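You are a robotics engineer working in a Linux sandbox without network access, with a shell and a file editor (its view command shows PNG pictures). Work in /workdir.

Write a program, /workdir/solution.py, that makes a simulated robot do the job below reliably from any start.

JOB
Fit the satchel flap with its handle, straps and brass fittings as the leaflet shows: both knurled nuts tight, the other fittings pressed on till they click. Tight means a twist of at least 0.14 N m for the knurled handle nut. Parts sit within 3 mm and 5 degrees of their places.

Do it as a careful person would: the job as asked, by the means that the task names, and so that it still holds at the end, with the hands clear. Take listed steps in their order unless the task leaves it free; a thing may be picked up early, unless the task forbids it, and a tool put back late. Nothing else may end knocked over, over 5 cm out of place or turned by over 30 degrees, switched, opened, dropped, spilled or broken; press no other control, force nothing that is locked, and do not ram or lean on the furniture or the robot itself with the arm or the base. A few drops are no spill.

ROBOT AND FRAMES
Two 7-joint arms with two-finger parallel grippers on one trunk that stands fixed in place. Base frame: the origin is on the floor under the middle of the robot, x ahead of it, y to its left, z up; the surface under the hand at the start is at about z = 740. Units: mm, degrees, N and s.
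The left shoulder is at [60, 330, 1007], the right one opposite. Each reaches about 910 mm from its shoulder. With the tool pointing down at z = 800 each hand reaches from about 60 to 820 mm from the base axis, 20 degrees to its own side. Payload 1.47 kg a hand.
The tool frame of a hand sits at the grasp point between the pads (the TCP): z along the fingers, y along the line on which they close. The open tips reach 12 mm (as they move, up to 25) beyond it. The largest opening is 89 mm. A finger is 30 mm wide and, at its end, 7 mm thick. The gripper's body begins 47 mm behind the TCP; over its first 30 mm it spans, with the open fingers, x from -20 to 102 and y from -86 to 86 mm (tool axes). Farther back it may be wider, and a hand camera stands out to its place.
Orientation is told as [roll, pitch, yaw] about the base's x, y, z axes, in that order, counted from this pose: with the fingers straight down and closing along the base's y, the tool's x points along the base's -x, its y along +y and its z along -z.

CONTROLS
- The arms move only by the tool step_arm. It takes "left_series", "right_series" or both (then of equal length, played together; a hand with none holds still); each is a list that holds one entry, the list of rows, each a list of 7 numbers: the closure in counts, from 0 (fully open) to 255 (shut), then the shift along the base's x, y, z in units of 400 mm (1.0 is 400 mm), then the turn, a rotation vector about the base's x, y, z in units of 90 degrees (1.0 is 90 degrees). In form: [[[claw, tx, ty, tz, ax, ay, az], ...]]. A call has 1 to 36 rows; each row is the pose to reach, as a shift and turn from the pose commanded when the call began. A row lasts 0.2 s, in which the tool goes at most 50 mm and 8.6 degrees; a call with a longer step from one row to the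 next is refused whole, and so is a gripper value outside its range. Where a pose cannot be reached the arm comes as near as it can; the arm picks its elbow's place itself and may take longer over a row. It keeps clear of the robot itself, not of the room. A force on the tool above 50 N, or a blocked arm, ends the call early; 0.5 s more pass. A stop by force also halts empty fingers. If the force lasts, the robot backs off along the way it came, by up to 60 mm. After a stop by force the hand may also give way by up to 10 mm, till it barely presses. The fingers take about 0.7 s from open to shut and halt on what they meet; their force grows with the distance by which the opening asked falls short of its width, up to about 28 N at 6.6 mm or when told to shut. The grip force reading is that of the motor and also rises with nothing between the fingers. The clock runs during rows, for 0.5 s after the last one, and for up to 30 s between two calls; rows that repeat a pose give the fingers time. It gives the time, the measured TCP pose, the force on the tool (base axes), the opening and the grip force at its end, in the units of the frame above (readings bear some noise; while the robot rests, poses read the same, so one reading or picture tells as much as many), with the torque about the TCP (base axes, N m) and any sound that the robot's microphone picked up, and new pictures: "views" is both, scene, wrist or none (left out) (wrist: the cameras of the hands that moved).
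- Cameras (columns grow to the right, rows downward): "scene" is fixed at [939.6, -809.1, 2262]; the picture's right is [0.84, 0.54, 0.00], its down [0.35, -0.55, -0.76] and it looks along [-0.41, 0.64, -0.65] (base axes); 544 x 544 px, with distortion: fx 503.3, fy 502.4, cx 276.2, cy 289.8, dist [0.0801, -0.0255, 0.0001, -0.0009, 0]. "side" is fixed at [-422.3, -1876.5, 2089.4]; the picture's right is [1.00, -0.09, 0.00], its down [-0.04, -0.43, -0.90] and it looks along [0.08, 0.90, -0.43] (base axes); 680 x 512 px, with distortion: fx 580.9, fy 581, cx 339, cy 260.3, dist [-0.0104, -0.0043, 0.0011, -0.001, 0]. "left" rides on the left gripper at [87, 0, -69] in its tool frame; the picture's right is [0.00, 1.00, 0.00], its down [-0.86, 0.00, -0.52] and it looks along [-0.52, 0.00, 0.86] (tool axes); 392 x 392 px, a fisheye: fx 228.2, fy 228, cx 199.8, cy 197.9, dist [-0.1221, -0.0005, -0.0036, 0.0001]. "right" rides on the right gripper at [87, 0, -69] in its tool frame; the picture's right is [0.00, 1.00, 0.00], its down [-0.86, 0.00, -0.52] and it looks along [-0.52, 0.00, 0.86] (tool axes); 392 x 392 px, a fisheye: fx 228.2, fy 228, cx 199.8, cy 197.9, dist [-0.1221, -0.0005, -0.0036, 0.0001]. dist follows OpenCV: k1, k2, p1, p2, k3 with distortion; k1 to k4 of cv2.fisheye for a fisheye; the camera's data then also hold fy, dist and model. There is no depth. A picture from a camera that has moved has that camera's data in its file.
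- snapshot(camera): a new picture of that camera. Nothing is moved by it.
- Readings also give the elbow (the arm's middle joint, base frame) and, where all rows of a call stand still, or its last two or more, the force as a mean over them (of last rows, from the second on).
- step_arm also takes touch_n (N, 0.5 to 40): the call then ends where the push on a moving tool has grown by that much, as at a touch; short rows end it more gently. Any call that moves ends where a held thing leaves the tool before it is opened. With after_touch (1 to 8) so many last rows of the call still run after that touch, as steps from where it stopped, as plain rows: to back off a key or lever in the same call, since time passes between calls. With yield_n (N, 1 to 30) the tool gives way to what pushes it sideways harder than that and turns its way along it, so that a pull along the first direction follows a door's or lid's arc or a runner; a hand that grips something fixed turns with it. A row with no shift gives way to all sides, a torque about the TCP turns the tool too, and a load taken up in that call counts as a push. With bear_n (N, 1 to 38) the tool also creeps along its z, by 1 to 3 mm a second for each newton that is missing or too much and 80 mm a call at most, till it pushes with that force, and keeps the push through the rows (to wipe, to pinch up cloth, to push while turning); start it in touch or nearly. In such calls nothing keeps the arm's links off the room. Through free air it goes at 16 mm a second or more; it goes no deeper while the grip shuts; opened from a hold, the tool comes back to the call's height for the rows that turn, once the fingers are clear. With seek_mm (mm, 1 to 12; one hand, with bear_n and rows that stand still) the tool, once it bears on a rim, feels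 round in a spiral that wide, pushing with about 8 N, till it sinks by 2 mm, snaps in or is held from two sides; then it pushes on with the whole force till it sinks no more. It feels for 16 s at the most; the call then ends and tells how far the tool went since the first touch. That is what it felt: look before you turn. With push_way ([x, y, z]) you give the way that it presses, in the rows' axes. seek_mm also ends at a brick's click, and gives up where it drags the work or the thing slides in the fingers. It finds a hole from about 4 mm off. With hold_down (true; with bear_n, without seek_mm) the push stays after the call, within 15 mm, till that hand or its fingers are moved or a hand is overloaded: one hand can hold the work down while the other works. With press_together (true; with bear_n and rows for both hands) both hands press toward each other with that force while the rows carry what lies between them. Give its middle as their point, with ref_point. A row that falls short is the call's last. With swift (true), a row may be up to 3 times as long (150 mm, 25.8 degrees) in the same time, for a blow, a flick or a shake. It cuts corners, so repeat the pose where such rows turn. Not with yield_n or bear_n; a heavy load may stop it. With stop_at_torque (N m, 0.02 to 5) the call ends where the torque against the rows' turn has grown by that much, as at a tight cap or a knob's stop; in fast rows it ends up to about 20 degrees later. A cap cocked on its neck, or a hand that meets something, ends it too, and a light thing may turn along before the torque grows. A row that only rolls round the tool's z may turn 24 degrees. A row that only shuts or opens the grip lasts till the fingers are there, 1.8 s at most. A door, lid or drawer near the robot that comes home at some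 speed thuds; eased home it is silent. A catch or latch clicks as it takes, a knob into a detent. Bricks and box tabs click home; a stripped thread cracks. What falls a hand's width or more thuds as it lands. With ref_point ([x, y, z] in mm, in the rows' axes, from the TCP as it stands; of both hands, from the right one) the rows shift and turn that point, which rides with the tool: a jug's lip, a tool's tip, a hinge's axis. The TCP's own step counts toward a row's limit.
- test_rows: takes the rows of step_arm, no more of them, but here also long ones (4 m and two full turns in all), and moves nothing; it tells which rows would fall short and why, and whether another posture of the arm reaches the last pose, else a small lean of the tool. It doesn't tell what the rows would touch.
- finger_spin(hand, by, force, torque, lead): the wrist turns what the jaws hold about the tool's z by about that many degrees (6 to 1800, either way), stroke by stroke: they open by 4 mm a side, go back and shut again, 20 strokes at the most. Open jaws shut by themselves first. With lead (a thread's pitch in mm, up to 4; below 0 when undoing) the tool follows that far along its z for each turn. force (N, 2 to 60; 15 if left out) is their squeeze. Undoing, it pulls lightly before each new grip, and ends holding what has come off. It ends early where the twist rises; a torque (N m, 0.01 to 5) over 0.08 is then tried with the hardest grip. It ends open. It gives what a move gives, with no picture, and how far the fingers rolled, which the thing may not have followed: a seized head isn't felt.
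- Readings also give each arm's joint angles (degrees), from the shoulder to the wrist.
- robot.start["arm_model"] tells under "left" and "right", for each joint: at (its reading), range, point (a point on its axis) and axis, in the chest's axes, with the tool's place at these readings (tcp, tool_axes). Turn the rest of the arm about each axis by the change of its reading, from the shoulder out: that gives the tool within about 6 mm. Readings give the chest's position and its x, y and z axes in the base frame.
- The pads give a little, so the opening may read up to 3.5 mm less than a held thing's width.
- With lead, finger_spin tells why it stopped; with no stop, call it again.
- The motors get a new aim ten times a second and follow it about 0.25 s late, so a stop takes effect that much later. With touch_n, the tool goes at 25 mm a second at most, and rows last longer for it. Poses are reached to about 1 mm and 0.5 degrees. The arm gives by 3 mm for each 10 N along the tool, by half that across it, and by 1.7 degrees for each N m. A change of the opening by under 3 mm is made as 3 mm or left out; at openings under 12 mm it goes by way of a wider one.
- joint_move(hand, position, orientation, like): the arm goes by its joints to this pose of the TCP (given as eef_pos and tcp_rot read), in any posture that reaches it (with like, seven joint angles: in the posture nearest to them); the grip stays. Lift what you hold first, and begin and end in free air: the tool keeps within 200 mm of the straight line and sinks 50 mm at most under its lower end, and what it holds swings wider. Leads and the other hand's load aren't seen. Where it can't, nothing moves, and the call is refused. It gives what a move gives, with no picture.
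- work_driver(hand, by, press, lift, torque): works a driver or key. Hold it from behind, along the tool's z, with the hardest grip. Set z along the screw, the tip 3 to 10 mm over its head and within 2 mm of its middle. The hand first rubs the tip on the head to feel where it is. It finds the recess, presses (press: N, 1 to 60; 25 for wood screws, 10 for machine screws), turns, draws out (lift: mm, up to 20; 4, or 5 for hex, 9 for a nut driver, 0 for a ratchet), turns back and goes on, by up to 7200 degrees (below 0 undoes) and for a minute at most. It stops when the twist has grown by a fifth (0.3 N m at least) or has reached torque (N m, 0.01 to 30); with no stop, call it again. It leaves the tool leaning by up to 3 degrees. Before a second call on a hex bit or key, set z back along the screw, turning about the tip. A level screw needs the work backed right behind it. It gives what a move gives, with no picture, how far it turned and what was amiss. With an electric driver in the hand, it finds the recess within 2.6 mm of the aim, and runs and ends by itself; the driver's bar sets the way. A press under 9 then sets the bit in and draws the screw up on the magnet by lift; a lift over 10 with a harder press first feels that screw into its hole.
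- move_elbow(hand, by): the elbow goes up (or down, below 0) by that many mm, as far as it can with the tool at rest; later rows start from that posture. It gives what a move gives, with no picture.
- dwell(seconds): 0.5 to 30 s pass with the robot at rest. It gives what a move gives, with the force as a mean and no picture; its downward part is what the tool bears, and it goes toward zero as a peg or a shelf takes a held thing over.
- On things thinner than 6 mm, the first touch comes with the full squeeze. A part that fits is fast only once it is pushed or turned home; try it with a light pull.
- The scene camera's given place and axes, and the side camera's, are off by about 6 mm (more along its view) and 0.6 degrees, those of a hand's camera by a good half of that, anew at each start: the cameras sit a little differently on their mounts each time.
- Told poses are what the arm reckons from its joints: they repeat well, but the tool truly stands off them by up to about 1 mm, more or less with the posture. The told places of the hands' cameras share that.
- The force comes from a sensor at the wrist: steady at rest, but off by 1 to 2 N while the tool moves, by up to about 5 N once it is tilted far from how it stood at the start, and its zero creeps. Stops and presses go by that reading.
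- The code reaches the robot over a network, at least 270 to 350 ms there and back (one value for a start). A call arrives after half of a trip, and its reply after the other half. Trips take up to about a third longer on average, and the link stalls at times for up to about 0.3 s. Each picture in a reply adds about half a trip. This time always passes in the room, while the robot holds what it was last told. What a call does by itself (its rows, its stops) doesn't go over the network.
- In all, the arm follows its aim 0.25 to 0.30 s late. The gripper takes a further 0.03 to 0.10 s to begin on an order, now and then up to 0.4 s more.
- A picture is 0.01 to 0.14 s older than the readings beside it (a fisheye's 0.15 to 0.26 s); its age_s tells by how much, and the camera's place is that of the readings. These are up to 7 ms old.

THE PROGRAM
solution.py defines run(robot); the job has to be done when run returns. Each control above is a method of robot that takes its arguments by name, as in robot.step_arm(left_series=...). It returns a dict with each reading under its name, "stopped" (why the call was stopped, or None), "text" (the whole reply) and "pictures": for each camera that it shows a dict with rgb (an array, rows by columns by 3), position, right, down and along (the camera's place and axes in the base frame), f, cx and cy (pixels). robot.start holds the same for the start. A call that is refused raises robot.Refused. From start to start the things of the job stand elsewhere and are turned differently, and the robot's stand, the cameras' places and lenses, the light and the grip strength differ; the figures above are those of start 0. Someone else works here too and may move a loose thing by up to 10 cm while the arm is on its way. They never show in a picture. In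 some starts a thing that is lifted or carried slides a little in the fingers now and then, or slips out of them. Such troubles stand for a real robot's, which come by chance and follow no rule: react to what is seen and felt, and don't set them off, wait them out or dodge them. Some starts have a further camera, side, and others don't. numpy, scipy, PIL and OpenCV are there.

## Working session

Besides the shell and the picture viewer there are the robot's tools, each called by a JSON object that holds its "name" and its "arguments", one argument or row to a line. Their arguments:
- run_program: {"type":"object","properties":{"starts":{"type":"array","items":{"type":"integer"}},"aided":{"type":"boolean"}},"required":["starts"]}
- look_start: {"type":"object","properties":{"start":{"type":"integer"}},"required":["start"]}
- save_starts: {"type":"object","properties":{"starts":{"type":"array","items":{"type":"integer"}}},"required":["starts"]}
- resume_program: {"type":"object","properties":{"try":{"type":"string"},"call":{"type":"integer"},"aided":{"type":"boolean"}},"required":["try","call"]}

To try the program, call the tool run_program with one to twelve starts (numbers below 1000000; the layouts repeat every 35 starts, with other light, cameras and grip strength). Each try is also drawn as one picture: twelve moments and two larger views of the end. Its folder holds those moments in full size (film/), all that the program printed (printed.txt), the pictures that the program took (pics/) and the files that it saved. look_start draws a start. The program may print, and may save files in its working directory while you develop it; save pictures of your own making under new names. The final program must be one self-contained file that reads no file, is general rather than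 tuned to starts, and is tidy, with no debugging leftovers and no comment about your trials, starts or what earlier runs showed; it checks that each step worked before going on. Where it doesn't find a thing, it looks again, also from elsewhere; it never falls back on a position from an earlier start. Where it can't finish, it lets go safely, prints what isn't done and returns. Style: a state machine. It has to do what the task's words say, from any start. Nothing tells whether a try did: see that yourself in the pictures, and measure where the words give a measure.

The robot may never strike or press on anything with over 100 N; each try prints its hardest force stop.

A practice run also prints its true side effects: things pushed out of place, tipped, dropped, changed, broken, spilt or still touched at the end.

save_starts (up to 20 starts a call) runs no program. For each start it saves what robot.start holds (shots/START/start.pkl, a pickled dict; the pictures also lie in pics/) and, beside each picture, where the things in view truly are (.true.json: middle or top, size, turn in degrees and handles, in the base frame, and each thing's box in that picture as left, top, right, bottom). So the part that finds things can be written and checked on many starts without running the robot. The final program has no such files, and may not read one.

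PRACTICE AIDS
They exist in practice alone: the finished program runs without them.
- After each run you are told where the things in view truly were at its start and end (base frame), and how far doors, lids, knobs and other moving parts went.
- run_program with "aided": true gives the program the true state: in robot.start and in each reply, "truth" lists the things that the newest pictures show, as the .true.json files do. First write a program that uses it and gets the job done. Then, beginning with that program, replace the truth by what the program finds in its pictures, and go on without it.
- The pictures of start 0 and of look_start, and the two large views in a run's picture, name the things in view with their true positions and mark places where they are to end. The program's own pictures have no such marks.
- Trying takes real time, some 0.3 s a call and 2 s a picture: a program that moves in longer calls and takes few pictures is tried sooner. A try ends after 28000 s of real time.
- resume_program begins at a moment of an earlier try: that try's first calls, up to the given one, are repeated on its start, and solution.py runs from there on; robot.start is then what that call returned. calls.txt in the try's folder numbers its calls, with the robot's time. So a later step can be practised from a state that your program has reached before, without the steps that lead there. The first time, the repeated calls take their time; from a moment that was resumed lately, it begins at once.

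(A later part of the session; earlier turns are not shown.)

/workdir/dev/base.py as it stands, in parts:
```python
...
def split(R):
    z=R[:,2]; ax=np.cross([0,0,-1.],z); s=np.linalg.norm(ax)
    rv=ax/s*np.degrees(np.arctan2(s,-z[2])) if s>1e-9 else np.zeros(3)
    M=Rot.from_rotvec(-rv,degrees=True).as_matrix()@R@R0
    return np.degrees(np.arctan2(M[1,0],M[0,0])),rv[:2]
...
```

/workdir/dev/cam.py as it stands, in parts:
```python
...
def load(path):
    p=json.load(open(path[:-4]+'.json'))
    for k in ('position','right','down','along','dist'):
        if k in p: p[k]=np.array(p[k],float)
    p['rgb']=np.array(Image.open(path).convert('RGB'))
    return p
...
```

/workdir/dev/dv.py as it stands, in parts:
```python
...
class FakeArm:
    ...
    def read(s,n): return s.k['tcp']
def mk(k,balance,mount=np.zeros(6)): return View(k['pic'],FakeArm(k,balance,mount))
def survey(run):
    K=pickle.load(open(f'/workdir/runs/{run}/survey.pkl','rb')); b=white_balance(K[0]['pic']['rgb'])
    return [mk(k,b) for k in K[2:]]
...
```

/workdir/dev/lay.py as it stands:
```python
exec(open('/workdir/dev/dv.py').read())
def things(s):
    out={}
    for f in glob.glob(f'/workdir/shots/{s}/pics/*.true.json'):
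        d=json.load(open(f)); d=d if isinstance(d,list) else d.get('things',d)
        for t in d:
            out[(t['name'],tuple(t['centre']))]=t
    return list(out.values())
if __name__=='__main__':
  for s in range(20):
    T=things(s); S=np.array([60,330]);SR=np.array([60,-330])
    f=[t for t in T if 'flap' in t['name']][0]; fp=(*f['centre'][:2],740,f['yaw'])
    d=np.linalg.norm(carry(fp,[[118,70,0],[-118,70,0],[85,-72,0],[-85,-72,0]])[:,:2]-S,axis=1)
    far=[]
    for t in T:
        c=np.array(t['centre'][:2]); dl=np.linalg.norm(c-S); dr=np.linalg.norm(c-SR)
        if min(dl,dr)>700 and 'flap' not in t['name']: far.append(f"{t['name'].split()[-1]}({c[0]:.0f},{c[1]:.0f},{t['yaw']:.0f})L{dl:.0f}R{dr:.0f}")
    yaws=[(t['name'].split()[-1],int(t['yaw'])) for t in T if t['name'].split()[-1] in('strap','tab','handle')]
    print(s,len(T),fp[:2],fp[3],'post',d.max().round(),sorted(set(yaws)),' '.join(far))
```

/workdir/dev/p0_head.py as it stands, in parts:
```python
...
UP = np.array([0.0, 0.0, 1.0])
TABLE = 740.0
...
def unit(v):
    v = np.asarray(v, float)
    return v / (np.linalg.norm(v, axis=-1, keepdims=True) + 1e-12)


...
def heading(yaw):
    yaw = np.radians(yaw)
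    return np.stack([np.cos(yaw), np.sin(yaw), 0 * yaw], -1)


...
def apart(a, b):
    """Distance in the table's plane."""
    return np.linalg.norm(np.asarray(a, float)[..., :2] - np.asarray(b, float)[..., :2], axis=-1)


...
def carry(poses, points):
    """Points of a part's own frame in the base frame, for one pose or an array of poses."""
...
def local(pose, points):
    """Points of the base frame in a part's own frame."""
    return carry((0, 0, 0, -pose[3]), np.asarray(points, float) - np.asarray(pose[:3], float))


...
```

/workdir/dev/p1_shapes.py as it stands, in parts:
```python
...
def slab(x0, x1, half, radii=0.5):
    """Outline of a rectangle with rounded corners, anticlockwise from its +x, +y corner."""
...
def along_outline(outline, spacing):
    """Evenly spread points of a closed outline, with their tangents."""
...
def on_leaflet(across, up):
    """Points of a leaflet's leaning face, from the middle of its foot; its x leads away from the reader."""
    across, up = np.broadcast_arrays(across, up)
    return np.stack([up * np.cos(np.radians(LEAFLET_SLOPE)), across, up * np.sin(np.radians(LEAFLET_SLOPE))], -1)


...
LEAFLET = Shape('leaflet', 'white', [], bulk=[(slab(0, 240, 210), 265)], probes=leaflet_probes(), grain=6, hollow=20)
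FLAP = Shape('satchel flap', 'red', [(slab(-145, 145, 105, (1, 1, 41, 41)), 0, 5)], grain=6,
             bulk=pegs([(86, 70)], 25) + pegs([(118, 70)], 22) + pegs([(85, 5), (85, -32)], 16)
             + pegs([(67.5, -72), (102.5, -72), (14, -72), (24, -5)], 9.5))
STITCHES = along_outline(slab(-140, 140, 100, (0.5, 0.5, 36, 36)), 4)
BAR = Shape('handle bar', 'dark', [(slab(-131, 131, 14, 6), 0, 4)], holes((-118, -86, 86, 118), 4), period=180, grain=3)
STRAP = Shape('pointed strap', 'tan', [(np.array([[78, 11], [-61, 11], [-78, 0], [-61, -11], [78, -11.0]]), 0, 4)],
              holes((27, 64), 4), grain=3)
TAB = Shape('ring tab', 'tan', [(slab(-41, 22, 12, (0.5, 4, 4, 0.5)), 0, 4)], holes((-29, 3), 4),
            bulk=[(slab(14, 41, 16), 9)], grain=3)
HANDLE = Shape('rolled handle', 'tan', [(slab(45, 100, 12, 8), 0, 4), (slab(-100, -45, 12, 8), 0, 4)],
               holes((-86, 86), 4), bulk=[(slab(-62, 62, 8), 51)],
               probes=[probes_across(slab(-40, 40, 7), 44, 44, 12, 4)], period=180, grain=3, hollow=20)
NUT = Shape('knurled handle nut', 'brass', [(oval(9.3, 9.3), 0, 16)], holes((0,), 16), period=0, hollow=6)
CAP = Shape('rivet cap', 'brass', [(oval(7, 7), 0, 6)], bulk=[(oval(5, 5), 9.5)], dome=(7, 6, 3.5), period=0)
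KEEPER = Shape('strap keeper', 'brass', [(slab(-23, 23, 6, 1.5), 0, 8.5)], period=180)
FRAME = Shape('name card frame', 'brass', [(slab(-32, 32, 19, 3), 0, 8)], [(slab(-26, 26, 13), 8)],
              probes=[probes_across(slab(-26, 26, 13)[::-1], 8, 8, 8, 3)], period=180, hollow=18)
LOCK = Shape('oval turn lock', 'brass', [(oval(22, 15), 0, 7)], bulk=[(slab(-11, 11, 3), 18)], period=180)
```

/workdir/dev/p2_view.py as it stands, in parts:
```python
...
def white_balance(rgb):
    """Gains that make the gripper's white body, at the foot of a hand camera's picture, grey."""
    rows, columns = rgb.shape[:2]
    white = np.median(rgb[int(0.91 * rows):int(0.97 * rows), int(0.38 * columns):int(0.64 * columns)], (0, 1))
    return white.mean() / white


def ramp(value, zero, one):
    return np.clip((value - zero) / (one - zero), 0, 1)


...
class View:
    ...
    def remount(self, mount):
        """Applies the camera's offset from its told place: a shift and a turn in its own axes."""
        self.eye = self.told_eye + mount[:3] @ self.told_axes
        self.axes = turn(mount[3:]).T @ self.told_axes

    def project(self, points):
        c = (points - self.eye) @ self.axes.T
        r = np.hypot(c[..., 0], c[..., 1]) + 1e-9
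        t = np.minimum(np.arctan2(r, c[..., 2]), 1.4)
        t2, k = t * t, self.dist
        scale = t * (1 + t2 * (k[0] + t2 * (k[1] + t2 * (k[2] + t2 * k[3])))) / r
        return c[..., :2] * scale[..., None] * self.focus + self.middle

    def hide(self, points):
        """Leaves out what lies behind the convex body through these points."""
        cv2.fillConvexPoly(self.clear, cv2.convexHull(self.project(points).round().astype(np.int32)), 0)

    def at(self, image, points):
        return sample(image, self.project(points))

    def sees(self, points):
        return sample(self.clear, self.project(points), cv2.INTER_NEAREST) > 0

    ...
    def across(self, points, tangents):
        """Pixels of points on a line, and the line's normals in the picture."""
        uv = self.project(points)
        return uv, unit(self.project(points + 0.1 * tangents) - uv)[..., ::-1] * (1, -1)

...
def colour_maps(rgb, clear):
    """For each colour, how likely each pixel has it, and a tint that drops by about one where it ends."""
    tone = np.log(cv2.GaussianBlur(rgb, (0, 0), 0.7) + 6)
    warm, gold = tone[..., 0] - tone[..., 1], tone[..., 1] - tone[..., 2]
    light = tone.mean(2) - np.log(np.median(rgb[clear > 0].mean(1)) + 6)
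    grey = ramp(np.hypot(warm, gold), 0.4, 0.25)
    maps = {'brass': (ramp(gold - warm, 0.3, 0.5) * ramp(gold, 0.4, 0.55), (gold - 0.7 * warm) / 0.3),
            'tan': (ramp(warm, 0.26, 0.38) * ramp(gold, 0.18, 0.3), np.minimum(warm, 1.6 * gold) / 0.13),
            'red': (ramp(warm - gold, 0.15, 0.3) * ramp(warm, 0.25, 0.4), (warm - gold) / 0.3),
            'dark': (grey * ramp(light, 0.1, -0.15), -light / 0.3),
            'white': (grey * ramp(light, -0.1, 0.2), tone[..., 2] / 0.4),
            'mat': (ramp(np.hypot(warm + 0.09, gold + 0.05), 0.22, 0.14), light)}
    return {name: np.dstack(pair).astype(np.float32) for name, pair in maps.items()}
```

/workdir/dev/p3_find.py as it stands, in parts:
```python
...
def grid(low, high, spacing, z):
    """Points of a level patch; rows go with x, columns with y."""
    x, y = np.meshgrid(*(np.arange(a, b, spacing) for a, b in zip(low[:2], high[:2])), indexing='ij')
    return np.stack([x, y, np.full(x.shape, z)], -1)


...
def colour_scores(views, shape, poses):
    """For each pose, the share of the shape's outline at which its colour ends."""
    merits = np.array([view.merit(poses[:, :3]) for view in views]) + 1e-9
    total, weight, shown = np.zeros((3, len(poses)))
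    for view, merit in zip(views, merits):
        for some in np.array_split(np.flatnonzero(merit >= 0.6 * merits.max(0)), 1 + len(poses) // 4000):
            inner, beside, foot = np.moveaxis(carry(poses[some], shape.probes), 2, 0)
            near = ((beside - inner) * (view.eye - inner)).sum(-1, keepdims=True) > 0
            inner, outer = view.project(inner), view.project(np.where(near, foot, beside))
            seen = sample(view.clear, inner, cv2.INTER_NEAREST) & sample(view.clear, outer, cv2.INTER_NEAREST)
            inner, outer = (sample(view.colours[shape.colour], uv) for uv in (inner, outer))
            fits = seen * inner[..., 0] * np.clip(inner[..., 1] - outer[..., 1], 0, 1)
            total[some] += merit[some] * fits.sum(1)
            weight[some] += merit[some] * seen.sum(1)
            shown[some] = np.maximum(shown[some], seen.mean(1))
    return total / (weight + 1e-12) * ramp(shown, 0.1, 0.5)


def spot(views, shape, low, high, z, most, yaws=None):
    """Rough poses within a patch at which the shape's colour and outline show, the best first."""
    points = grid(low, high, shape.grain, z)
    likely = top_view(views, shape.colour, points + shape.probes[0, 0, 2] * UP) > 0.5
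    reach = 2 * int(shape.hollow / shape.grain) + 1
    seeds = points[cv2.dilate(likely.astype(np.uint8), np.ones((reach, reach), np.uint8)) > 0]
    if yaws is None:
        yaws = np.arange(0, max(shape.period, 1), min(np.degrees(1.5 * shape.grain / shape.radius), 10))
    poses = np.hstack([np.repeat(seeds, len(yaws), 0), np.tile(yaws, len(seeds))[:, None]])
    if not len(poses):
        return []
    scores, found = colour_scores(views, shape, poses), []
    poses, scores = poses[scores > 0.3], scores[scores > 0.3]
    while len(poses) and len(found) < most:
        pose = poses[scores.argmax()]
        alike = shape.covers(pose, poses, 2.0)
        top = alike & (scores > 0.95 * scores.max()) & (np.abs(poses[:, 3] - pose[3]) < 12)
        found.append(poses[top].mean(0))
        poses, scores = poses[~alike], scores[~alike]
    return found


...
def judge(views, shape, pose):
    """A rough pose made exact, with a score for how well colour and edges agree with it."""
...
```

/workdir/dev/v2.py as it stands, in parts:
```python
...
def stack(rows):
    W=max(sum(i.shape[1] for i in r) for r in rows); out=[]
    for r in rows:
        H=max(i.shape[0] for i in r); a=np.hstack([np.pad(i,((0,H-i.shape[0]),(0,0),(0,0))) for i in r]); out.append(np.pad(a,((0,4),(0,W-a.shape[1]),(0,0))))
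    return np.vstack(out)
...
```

View /tmp/a.png

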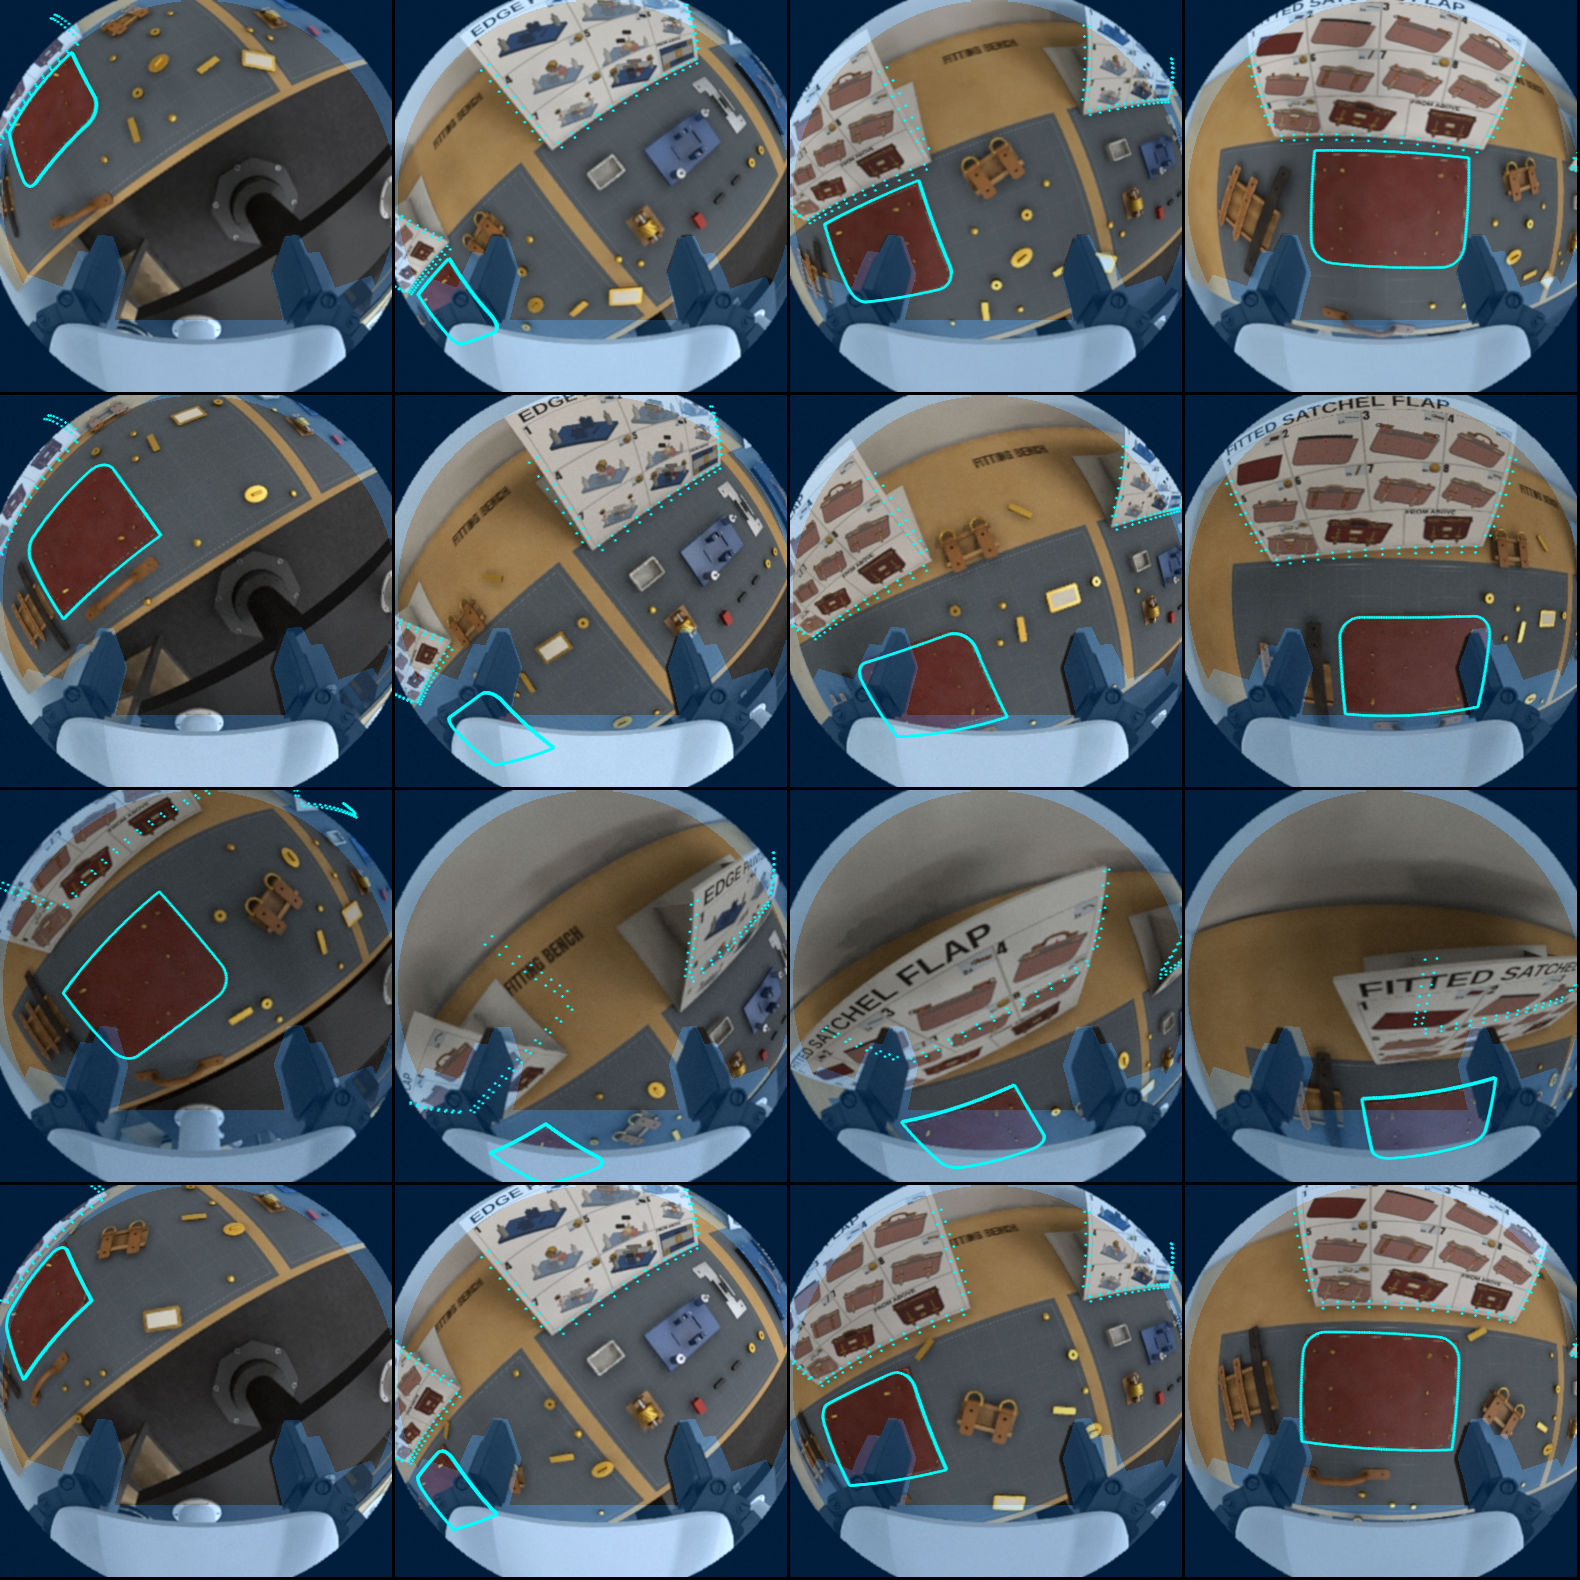

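```bash
cd /workdir/dev; cat > /tmp/t.py <<'EOF'
exec(open('/workdir/dev/dv.py').read())
from lay import things
def ch(v,P):
    P=np.atleast_2d(P); ok=v.sees(P)&(unit(v.eye-P)[:,2]>.6)
    if ok.sum()<1: return np.full(3,np.nan)
    t=np.log(np.median(v.at(cv2.GaussianBlur(v.rgb,(0,0),.7),P[ok]),0)+6); return np.array([t[0]-t[1],t[1]-t[2],t.mean()])
for s in range(20):
    d=pickle.load(open(f'/workdir/shots/{s}/start.pkl','rb')); T=things(s)
    f=[t for t in T if 'flap' in t['name']][0]; fp=(*f['centre'][:2],740,f['yaw'])
    out=[]
    for h in ('left','right'):
        A=Rotation.from_euler('xyz',d[h+'_tcp_rot'],degrees=True).as_matrix()*(-1,1,-1)
        b=white_balance(d['pictures'][h]['rgb'])
        v=mk(dict(pic=d['pictures'][h],tcp=np.array(d[h+'_eef_pos']),axes=A,opening=89),b)
        ring=along_outline(slab(-165,165,125),8)[0]
        out+=[ch(v,carry(fp,ring)),ch(v,carry(fp,along_outline(slab(-100,100,60),8)[0]))] if h=='left' else [ch(v,grid((380,-120),(520,80),10,740).reshape(-1,3))]
    print(s,*out)
EOF
python /tmp/t.py
```

```text
0 [-0.08 -0.05  4.4 ] [0.63 0.15 4.  ] [-0.08 -0.03  4.64]
1 [-0.06 -0.04  4.58] [0.68 0.14 4.2 ] [-0.08 -0.02  4.54]
2 [-0.08 -0.03  4.4 ] [0.66 0.14 4.02] [-0.07 -0.04  4.42]
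3 [-0.08  0.    4.72] [0.65 0.13 4.29] [-0.09 -0.04  4.63]
4 [-0.06  0.02  4.62] [0.67 0.16 4.23] [-0.07 -0.05  4.77]
5 [-0.08 -0.05  4.32] [0.66 0.13 3.9 ] [-0.09 -0.06  4.4 ]
6 [-0.08 -0.05  4.43] [0.67 0.12 4.09] [-0.09 -0.06  4.55]
7 [-0.04 -0.03  4.43] [0.66 0.14 4.09] [-0.08 -0.01  4.48]
8 [-0.06 -0.02  4.35] [0.69 0.16 3.97] [-0.07 -0.02  4.42]
9 [-0.08 -0.05  4.16] [0.63 0.14 3.82] [-0.06 -0.03  4.19]
10 [-0.04 -0.04  4.5 ] [0.64 0.13 4.13] [-0.07 -0.05  4.71]
11 [-0.07 -0.01  4.48] [0.65 0.14 4.06] [-0.08 -0.04  4.55]
12 [-0.06 -0.02  4.33] [0.67 0.17 3.94] [-0.06 -0.04  4.43]
13 [-0.08 -0.05  4.63] [0.62 0.14 4.26] [-0.08 -0.06  4.69]
14 [-0.06 -0.02  4.32] [0.68 0.15 3.89] [-0.08 -0.05  4.59]
15 [-0.07 -0.04  4.62] [0.67 0.14 4.25] [-0.07 -0.02  4.63]
16 [-0.05 -0.04  4.53] [0.67 0.16 4.1 ] [-0.07  0.07  4.45]
17 [-0.07 -0.03  4.46] [0.66 0.16 4.05] [-0.06 -0.02  4.57]
18 [-0.06 -0.    4.57] [0.65 0.13 4.17] [-0.01  0.01  4.49]
19 [-0.07 -0.02  4.53] [0.64 0.15 4.15] [-0.08 -0.05  4.54]
```

```bash
cd /workdir/dev; python - <<'EOF'
s=open('p2_view.py').read()
s=s.replace("'white': (grey * ramp(light, -0.1, 0.2), tone[..., 2] / 0.4)","'white': (grey * ramp(light, -0.5, -0.2), tone[..., 2] / 0.4)")
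open('p2_view.py','w').write(s)
s=open('p3_find.py').read()
s=s.replace("""    total, weight, shown = np.zeros((3, len(poses)))
""","""    if shape is LEAFLET:
        merits = np.array([local(poses, view.eye)[:, 0] < 40 for view in views]) * merits ** 0.2
    total, weight, shown = np.zeros((3, len(poses)))
""")
s=s.replace("np.arange(0, max(shape.period, 1), min(","np.arange(0, 180 if shape.period else 1, min(")
s+='''

def stitches_in(view, flap, reach):
    """Which points of the flap's stitch line show within reach of where they are expected, and their pixels."""
    points, tangents = carry(flap, STITCHES[0] + 5 * UP), carry((0, 0, 0, flap[3]), STITCHES[1])
    normals, offsets = np.cross(tangents, UP), np.arange(-reach - 2, reach + 2.01, 0.2)
    patch = (points[:, None, None] + offsets[:, None, None] * normals[:, None, None]
             + np.linspace(-2, 2, 7)[:, None] * tangents[:, None, None])
    profile = view.at(np.log(view.rgb[..., 1] + 10), patch).mean(-1)
    ridge = profile[:, 10:-10] - np.maximum(profile[:, :-20], profile[:, 20:])
    bulge = profile[:, 10:-10] - (profile[:, :-20] + profile[:, 20:]) / 2
    offsets, peak = offsets[10:-10], ridge.argmax(1)[:, None]
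    weights = np.clip(bulge - 0.4 * np.take_along_axis(bulge, peak, 1), 0, None) + 1e-9
    weights *= np.abs(offsets - offsets[peak]) < 1.1
    found = points + normals * (weights @ offsets / weights.sum(1))[:, None]
    shown = view.sees(points) & (unit(view.eye - points)[:, 2] > 0.45)
    return shown & (ridge.max(1) > 0.12) & (np.abs(offsets[peak[:, 0]]) < reach - 0.3), view.project(found)


def fit_stitches(views, flap, doubt, mount=None, reaches=(6, 3, 2)):
    """The flap's pose from its stitch line, starting from one that is off by about doubt (x, y, z, yaw).
    Given a mount, the camera's mount is fitted too. Also tells how many points of the line agree."""
    start = np.r_[flap, () if mount is None else mount]
    spread = np.r_[doubt, () if mount is None else (4, 4, 4, 0.4, 0.4, 0.4)]

    def misses(guess):
        found = []
        for view, (shown, pixels) in zip(views, sightings):
            if mount is not None:
                view.remount(guess[4:])
            uv, normals = view.across(carry(guess[:4], STITCHES[0][shown] + 5 * UP),
                                      carry((0, 0, 0, guess[3]), STITCHES[1][shown]))
            found.append(((pixels[shown] - uv) * normals).sum(1))
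        return np.concatenate(found)

    guess = start
    for reach in reaches:
        sightings = [stitches_in(view, guess[:4], reach) for view in views]
        guess = least_squares(lambda g: np.r_[misses(g), 0.5 * (g - start) / spread], guess,
                              loss='soft_l1', f_scale=0.3, x_scale=spread, max_nfev=25).x
        agreeing = int((np.abs(misses(guess)) < 0.6).sum())
    return guess[:4], guess[4:], agreeing
'''
open('p3_find.py','w').write(s)
s=open('p0_head.py').read()
s=s.replace('''    return carry((0, 0, 0, -pose[3]), np.asarray(points, float) - np.asarray(pose[:3], float))
''','''    pose = np.asarray(pose, float)
    offset, way = np.asarray(points, float) - pose[..., :3], heading(pose[..., 3])
    return np.stack([(offset * way).sum(-1), (offset * np.cross(UP, way)).sum(-1), offset[..., 2]], -1)
''')
open('p0_head.py','w').write(s)
s=open('p1_shapes.py').read()
s=s.replace("(1, 1, 41, 41)), 0, 5)], grain=6,","(1, 1, 41, 41)), 0, 5)], grain=8,")
open('p1_shapes.py','w').write(s)
EOF
cat > /tmp/t.py <<'EOF'
exec(open('/workdir/dev/dv.py').read())
from lay import things
for s in (0,7,9,11):
    V=survey(f'016_start{s}'); t=time.time(); T=things(s)
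    F=spot(V,FLAP,(200,-200),(1000,700),TABLE,3); sc,fp=judge(V,FLAP,F[0]); t1=time.time()
    Ls=spot(V,LEAFLET,(350,-900),(1100,700),TABLE,4,np.arange(-20,21,2.)); t2=time.time()
    print(s,round(t1-t,1),round(t2-t1,1),fp,sc)
    print('   ',[(f.round(),colour_scores(V,LEAFLET,f[None]).round(2)) for f in Ls])
    f=[t for t in T if 'flap' in t['name']][0]
    # rough mount from truth for this test
    fp2,m,n=fit_stitches(V,np.r_[f['centre'][:2],740,f['yaw']],(.3,.3,.3,.3),np.zeros(6),(8,5,3)); print('   ',fp2,m,n)
    for v in V:
        for l in Ls[:2]: v.hide(carry(l,on_leaflet(*np.meshgrid(np.linspace(-210,210,9),np.linspace(0,304,7))).reshape(-1,3)))
    for sh,z,most in ((BAR,754,3),(STRAP,754,5),(TAB,754,8),(HANDLE,740,3),(FRAME,740,3),(LOCK,740,3),(KEEPER,740,6),(NUT,740,10),(CAP,740,16)):
        t=time.time(); C=spot(V,sh,(150,-400),(1000,820),z,most); t1=time.time(); J=sorted([judge(V,sh,c) for c in C],key=lambda j:-j[0])
        def tag(p):
            d=[(apart(p,t['centre']),t['name'].split()[-1]) for t in T]; d=min(d); return f'{d[1]}{d[0]:.0f}' if d[0]<12 else f'({p[0]:.0f},{p[1]:.0f})'
        print(f'  {sh.name[-6:]} {t1-t:.1f} {time.time()-t1:.1f}',' '.join(f'{tag(p)}:{a:.2f}' for a,p in J))
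EOF
python /tmp/t.py
```

```text
0 1.5 9.1 [706.24 331.94 740.   268.03] 0.4476182909090579
    [(array([ 824., -381.,  740.,    0.]), array([1.])), (array([842., 354., 740.,  -2.]), array([0.86])), (array([ 890., -654.,  740.,    0.]), array([0.66])), (array([ 818., -375.,  740.,   -3.]), array([0.62]))]
    [705.03 326.98 740.03 -91.73] [ 2.43  2.86 -1.18  0.22  0.3  -0.29] 65
  le bar 70.6 0.3 (197,-294):0.39 (195,-144):0.37 (196,294):0.29
   strap 0.6 0.3 strap1:0.25 strap0:0.22 handle1:0.19 (451,299):0.18
  ng tab 0.4 0.5 tab1:0.32 tab1:0.31 (455,312):0.23 (756,672):0.18 handle10:0.17 (484,417):0.16 strap11:0.14
  handle 6.4 0.0 handle0:0.32
   frame 9.4 0.0 
  n lock 0.7 0.2 lock0:0.54 (613,-220):0.23
  keeper 0.7 0.4 keeper1:0.52 keeper1:0.52 lock6:0.27 lock7:0.25 (609,-213):0.22 (612,-227):0.17
  le nut 0.3 0.1 nut1:0.61 nut1:0.49 (550,-5):0.31 lock11:0.30 (612,41):0.28 (613,-214):0.26 (609,-229):0.25 (508,160):0.24 (536,152):0.23 (554,-32):0.22
  et cap 0.3 0.1 nut0:0.55 nut4:0.51 cap1:0.47 (550,-3):0.44 cap1:0.43 (720,-36):0.43 (508,160):0.42 (557,-34):0.37 (540,151):0.34 keeper3:0.33 (608,-212):0.32 keeper10:0.31 (608,67):0.27 (608,-231):0.27 (616,37):0.27 lock9:0.26
7 2.1 10.3 [587.52 277.33 740.    90.5 ] 0.38760116186320476
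    [(array([ 770., -429.,  740.,    0.]), array([0.99])), (array([806., 363., 740.,   4.]), array([0.93])), (array([689., 349., 740.,   2.]), array([0.63])), (array([ 764., -426.,  740.,   -4.]), array([0.63]))]
    [589.98 276.02 740.01  90.3 ] [ 2.8  -1.07 -6.09 -0.06 -0.12 -0.12] 104
  le bar 71.3 0.3 (197,-292):0.32 (196,-154):0.31 (197,296):0.25
   strap 0.9 0.4 strap1:0.23 (446,283):0.20 (450,230):0.19
  ng tab 0.5 0.6 tab1:0.33 tab0:0.33 (443,319):0.25 (584,597):0.20 (450,183):0.16 handle7:0.16 (514,600):0.13
  handle 8.4 0.0 handle0:0.33
   frame 8.1 0.0 
  n lock 0.6 0.2 lock1:0.52 (561,-274):0.29 keeper6:0.14
  keeper 0.5 0.3 keeper0:0.54 keeper2:0.36 (567,-266):0.25 lock3:0.23 lock6:0.20 (563,-274):0.12
  le nut 0.3 0.1 nut1:0.52 nut0:0.51 (563,-265):0.30 (562,-281):0.29 (666,39):0.27 (637,44):0.23 lock10:0.20 (456,-66):0.20 (847,-47):0.19 (867,-28):0.14
  et cap 0.3 0.1 nut4:0.47 cap1:0.46 nut4:0.45 (667,38):0.43 (704,59):0.43 cap1:0.42 cap1:0.41 (634,44):0.39 (563,-266):0.35 keeper8:0.33 (846,-49):0.30 (458,-36):0.26 (564,-281):0.25 (870,-26):0.25 keeper6:0.20 (452,-69):0.17
9 1.4 8.8 [422.09 227.79 740.   276.34] 0.3694016146784614
    [(array([632., 144., 740.,   8.]), array([0.86])), (array([626., 147., 740.,   8.]), array([0.84])), (array([ 584., -486.,  740.,   -1.]), array([0.83])), (array([ 578., -486.,  740.,   -4.]), array([0.71]))]
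    [414.   229.01 740.   -83.96] [ 0.98 -0.09  0.06 -0.    0.04  0.08] 6
  le bar 45.3 0.3 bar9:0.28 (163,643):0.19 (179,324):0.15
   strap 0.8 0.1 strap11:0.22 (229,295):0.18
  ng tab 0.5 0.5 tab8:0.26 tab10:0.23 (223,303):0.20 (208,234):0.17
  handle 10.1 0.1 handle5:0.26
   frame 7.3 0.1 (314,-235):0.24
  n lock 0.5 0.1 (477,-151):0.51 (356,-338):0.34 keeper6:0.28
  keeper 0.5 0.2 keeper5:0.59 keeper8:0.51 (358,-326):0.28 (330,-224):0.28 (477,-159):0.22 (353,-337):0.22
  le nut 0.3 0.0 nut6:0.61 nut10:0.61 (319,-118):0.31 (273,81):0.31 keeper12:0.28 (355,-326):0.27 keeper8:0.25 (363,-344):0.24 (491,-150):0.20 (461,-151):0.17
  et cap 0.3 0.1 nut3:0.55 (449,34):0.50 (270,80):0.49 cap7:0.48 (271,115):0.44 cap10:0.44 (320,-119):0.42 (271,87):0.39 keeper4:0.37 (489,-252):0.37 (286,-113):0.35 (362,-345):0.29 (351,-326):0.26 (484,-159):0.26 (364,-330):0.24 (460,-153):0.20
11 1.4 9.0 [713.64 351.42 740.   268.28] 0.4455474816360669
    [(array([ 824., -381.,  740.,    0.]), array([0.99])), (array([878., 264., 740.,   0.]), array([0.91])), (array([872., 264., 740.,  -1.]), array([0.77])), (array([ 818., -372.,  740.,   -2.]), array([0.71]))]
    [713.04 346.95 739.98 -91.3 ] [ 3.13  0.6  -3.15  0.02  0.15 -0.37] 105
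  le bar 65.8 0.3 (196,-155):0.35 (196,-293):0.35 (197,302):0.28
   strap 0.8 0.1 strap0:0.24
  ng tab 0.5 0.7 tab1:0.36 tab1:0.32 (542,495):0.20 (717,709):0.19 (737,652):0.17 (551,366):0.16 strap10:0.15
  handle 8.1 0.1 handle1:0.33 (712,707):0.07
   frame 7.6 0.1 (848,175):0.07
  n lock 0.5 0.1 lock1:0.46 (612,-220):0.26
  keeper 0.6 0.3 keeper1:0.48 keeper1:0.46 lock4:0.27 (613,-214):0.26 (613,-227):0.20 lock9:0.18
  le nut 0.3 0.1 nut0:0.55 nut1:0.48 (609,-230):0.29 lock10:0.29 lock6:0.28 (606,-212):0.26 (641,-31):0.24 (823,173):0.23 keeper11:0.21 (597,-216):0.21
  et cap 0.3 0.1 nut2:0.50 nut4:0.47 nut6:0.45 (641,-29):0.41 (823,173):0.40 cap1:0.40 (812,-74):0.39 (607,-213):0.31 (839,145):0.31 (626,-59):0.31 keeper1:0.30 keeper5:0.26 (607,-229):0.26 (566,-107):0.25 (574,-76):0.21 lock9:0.19
```

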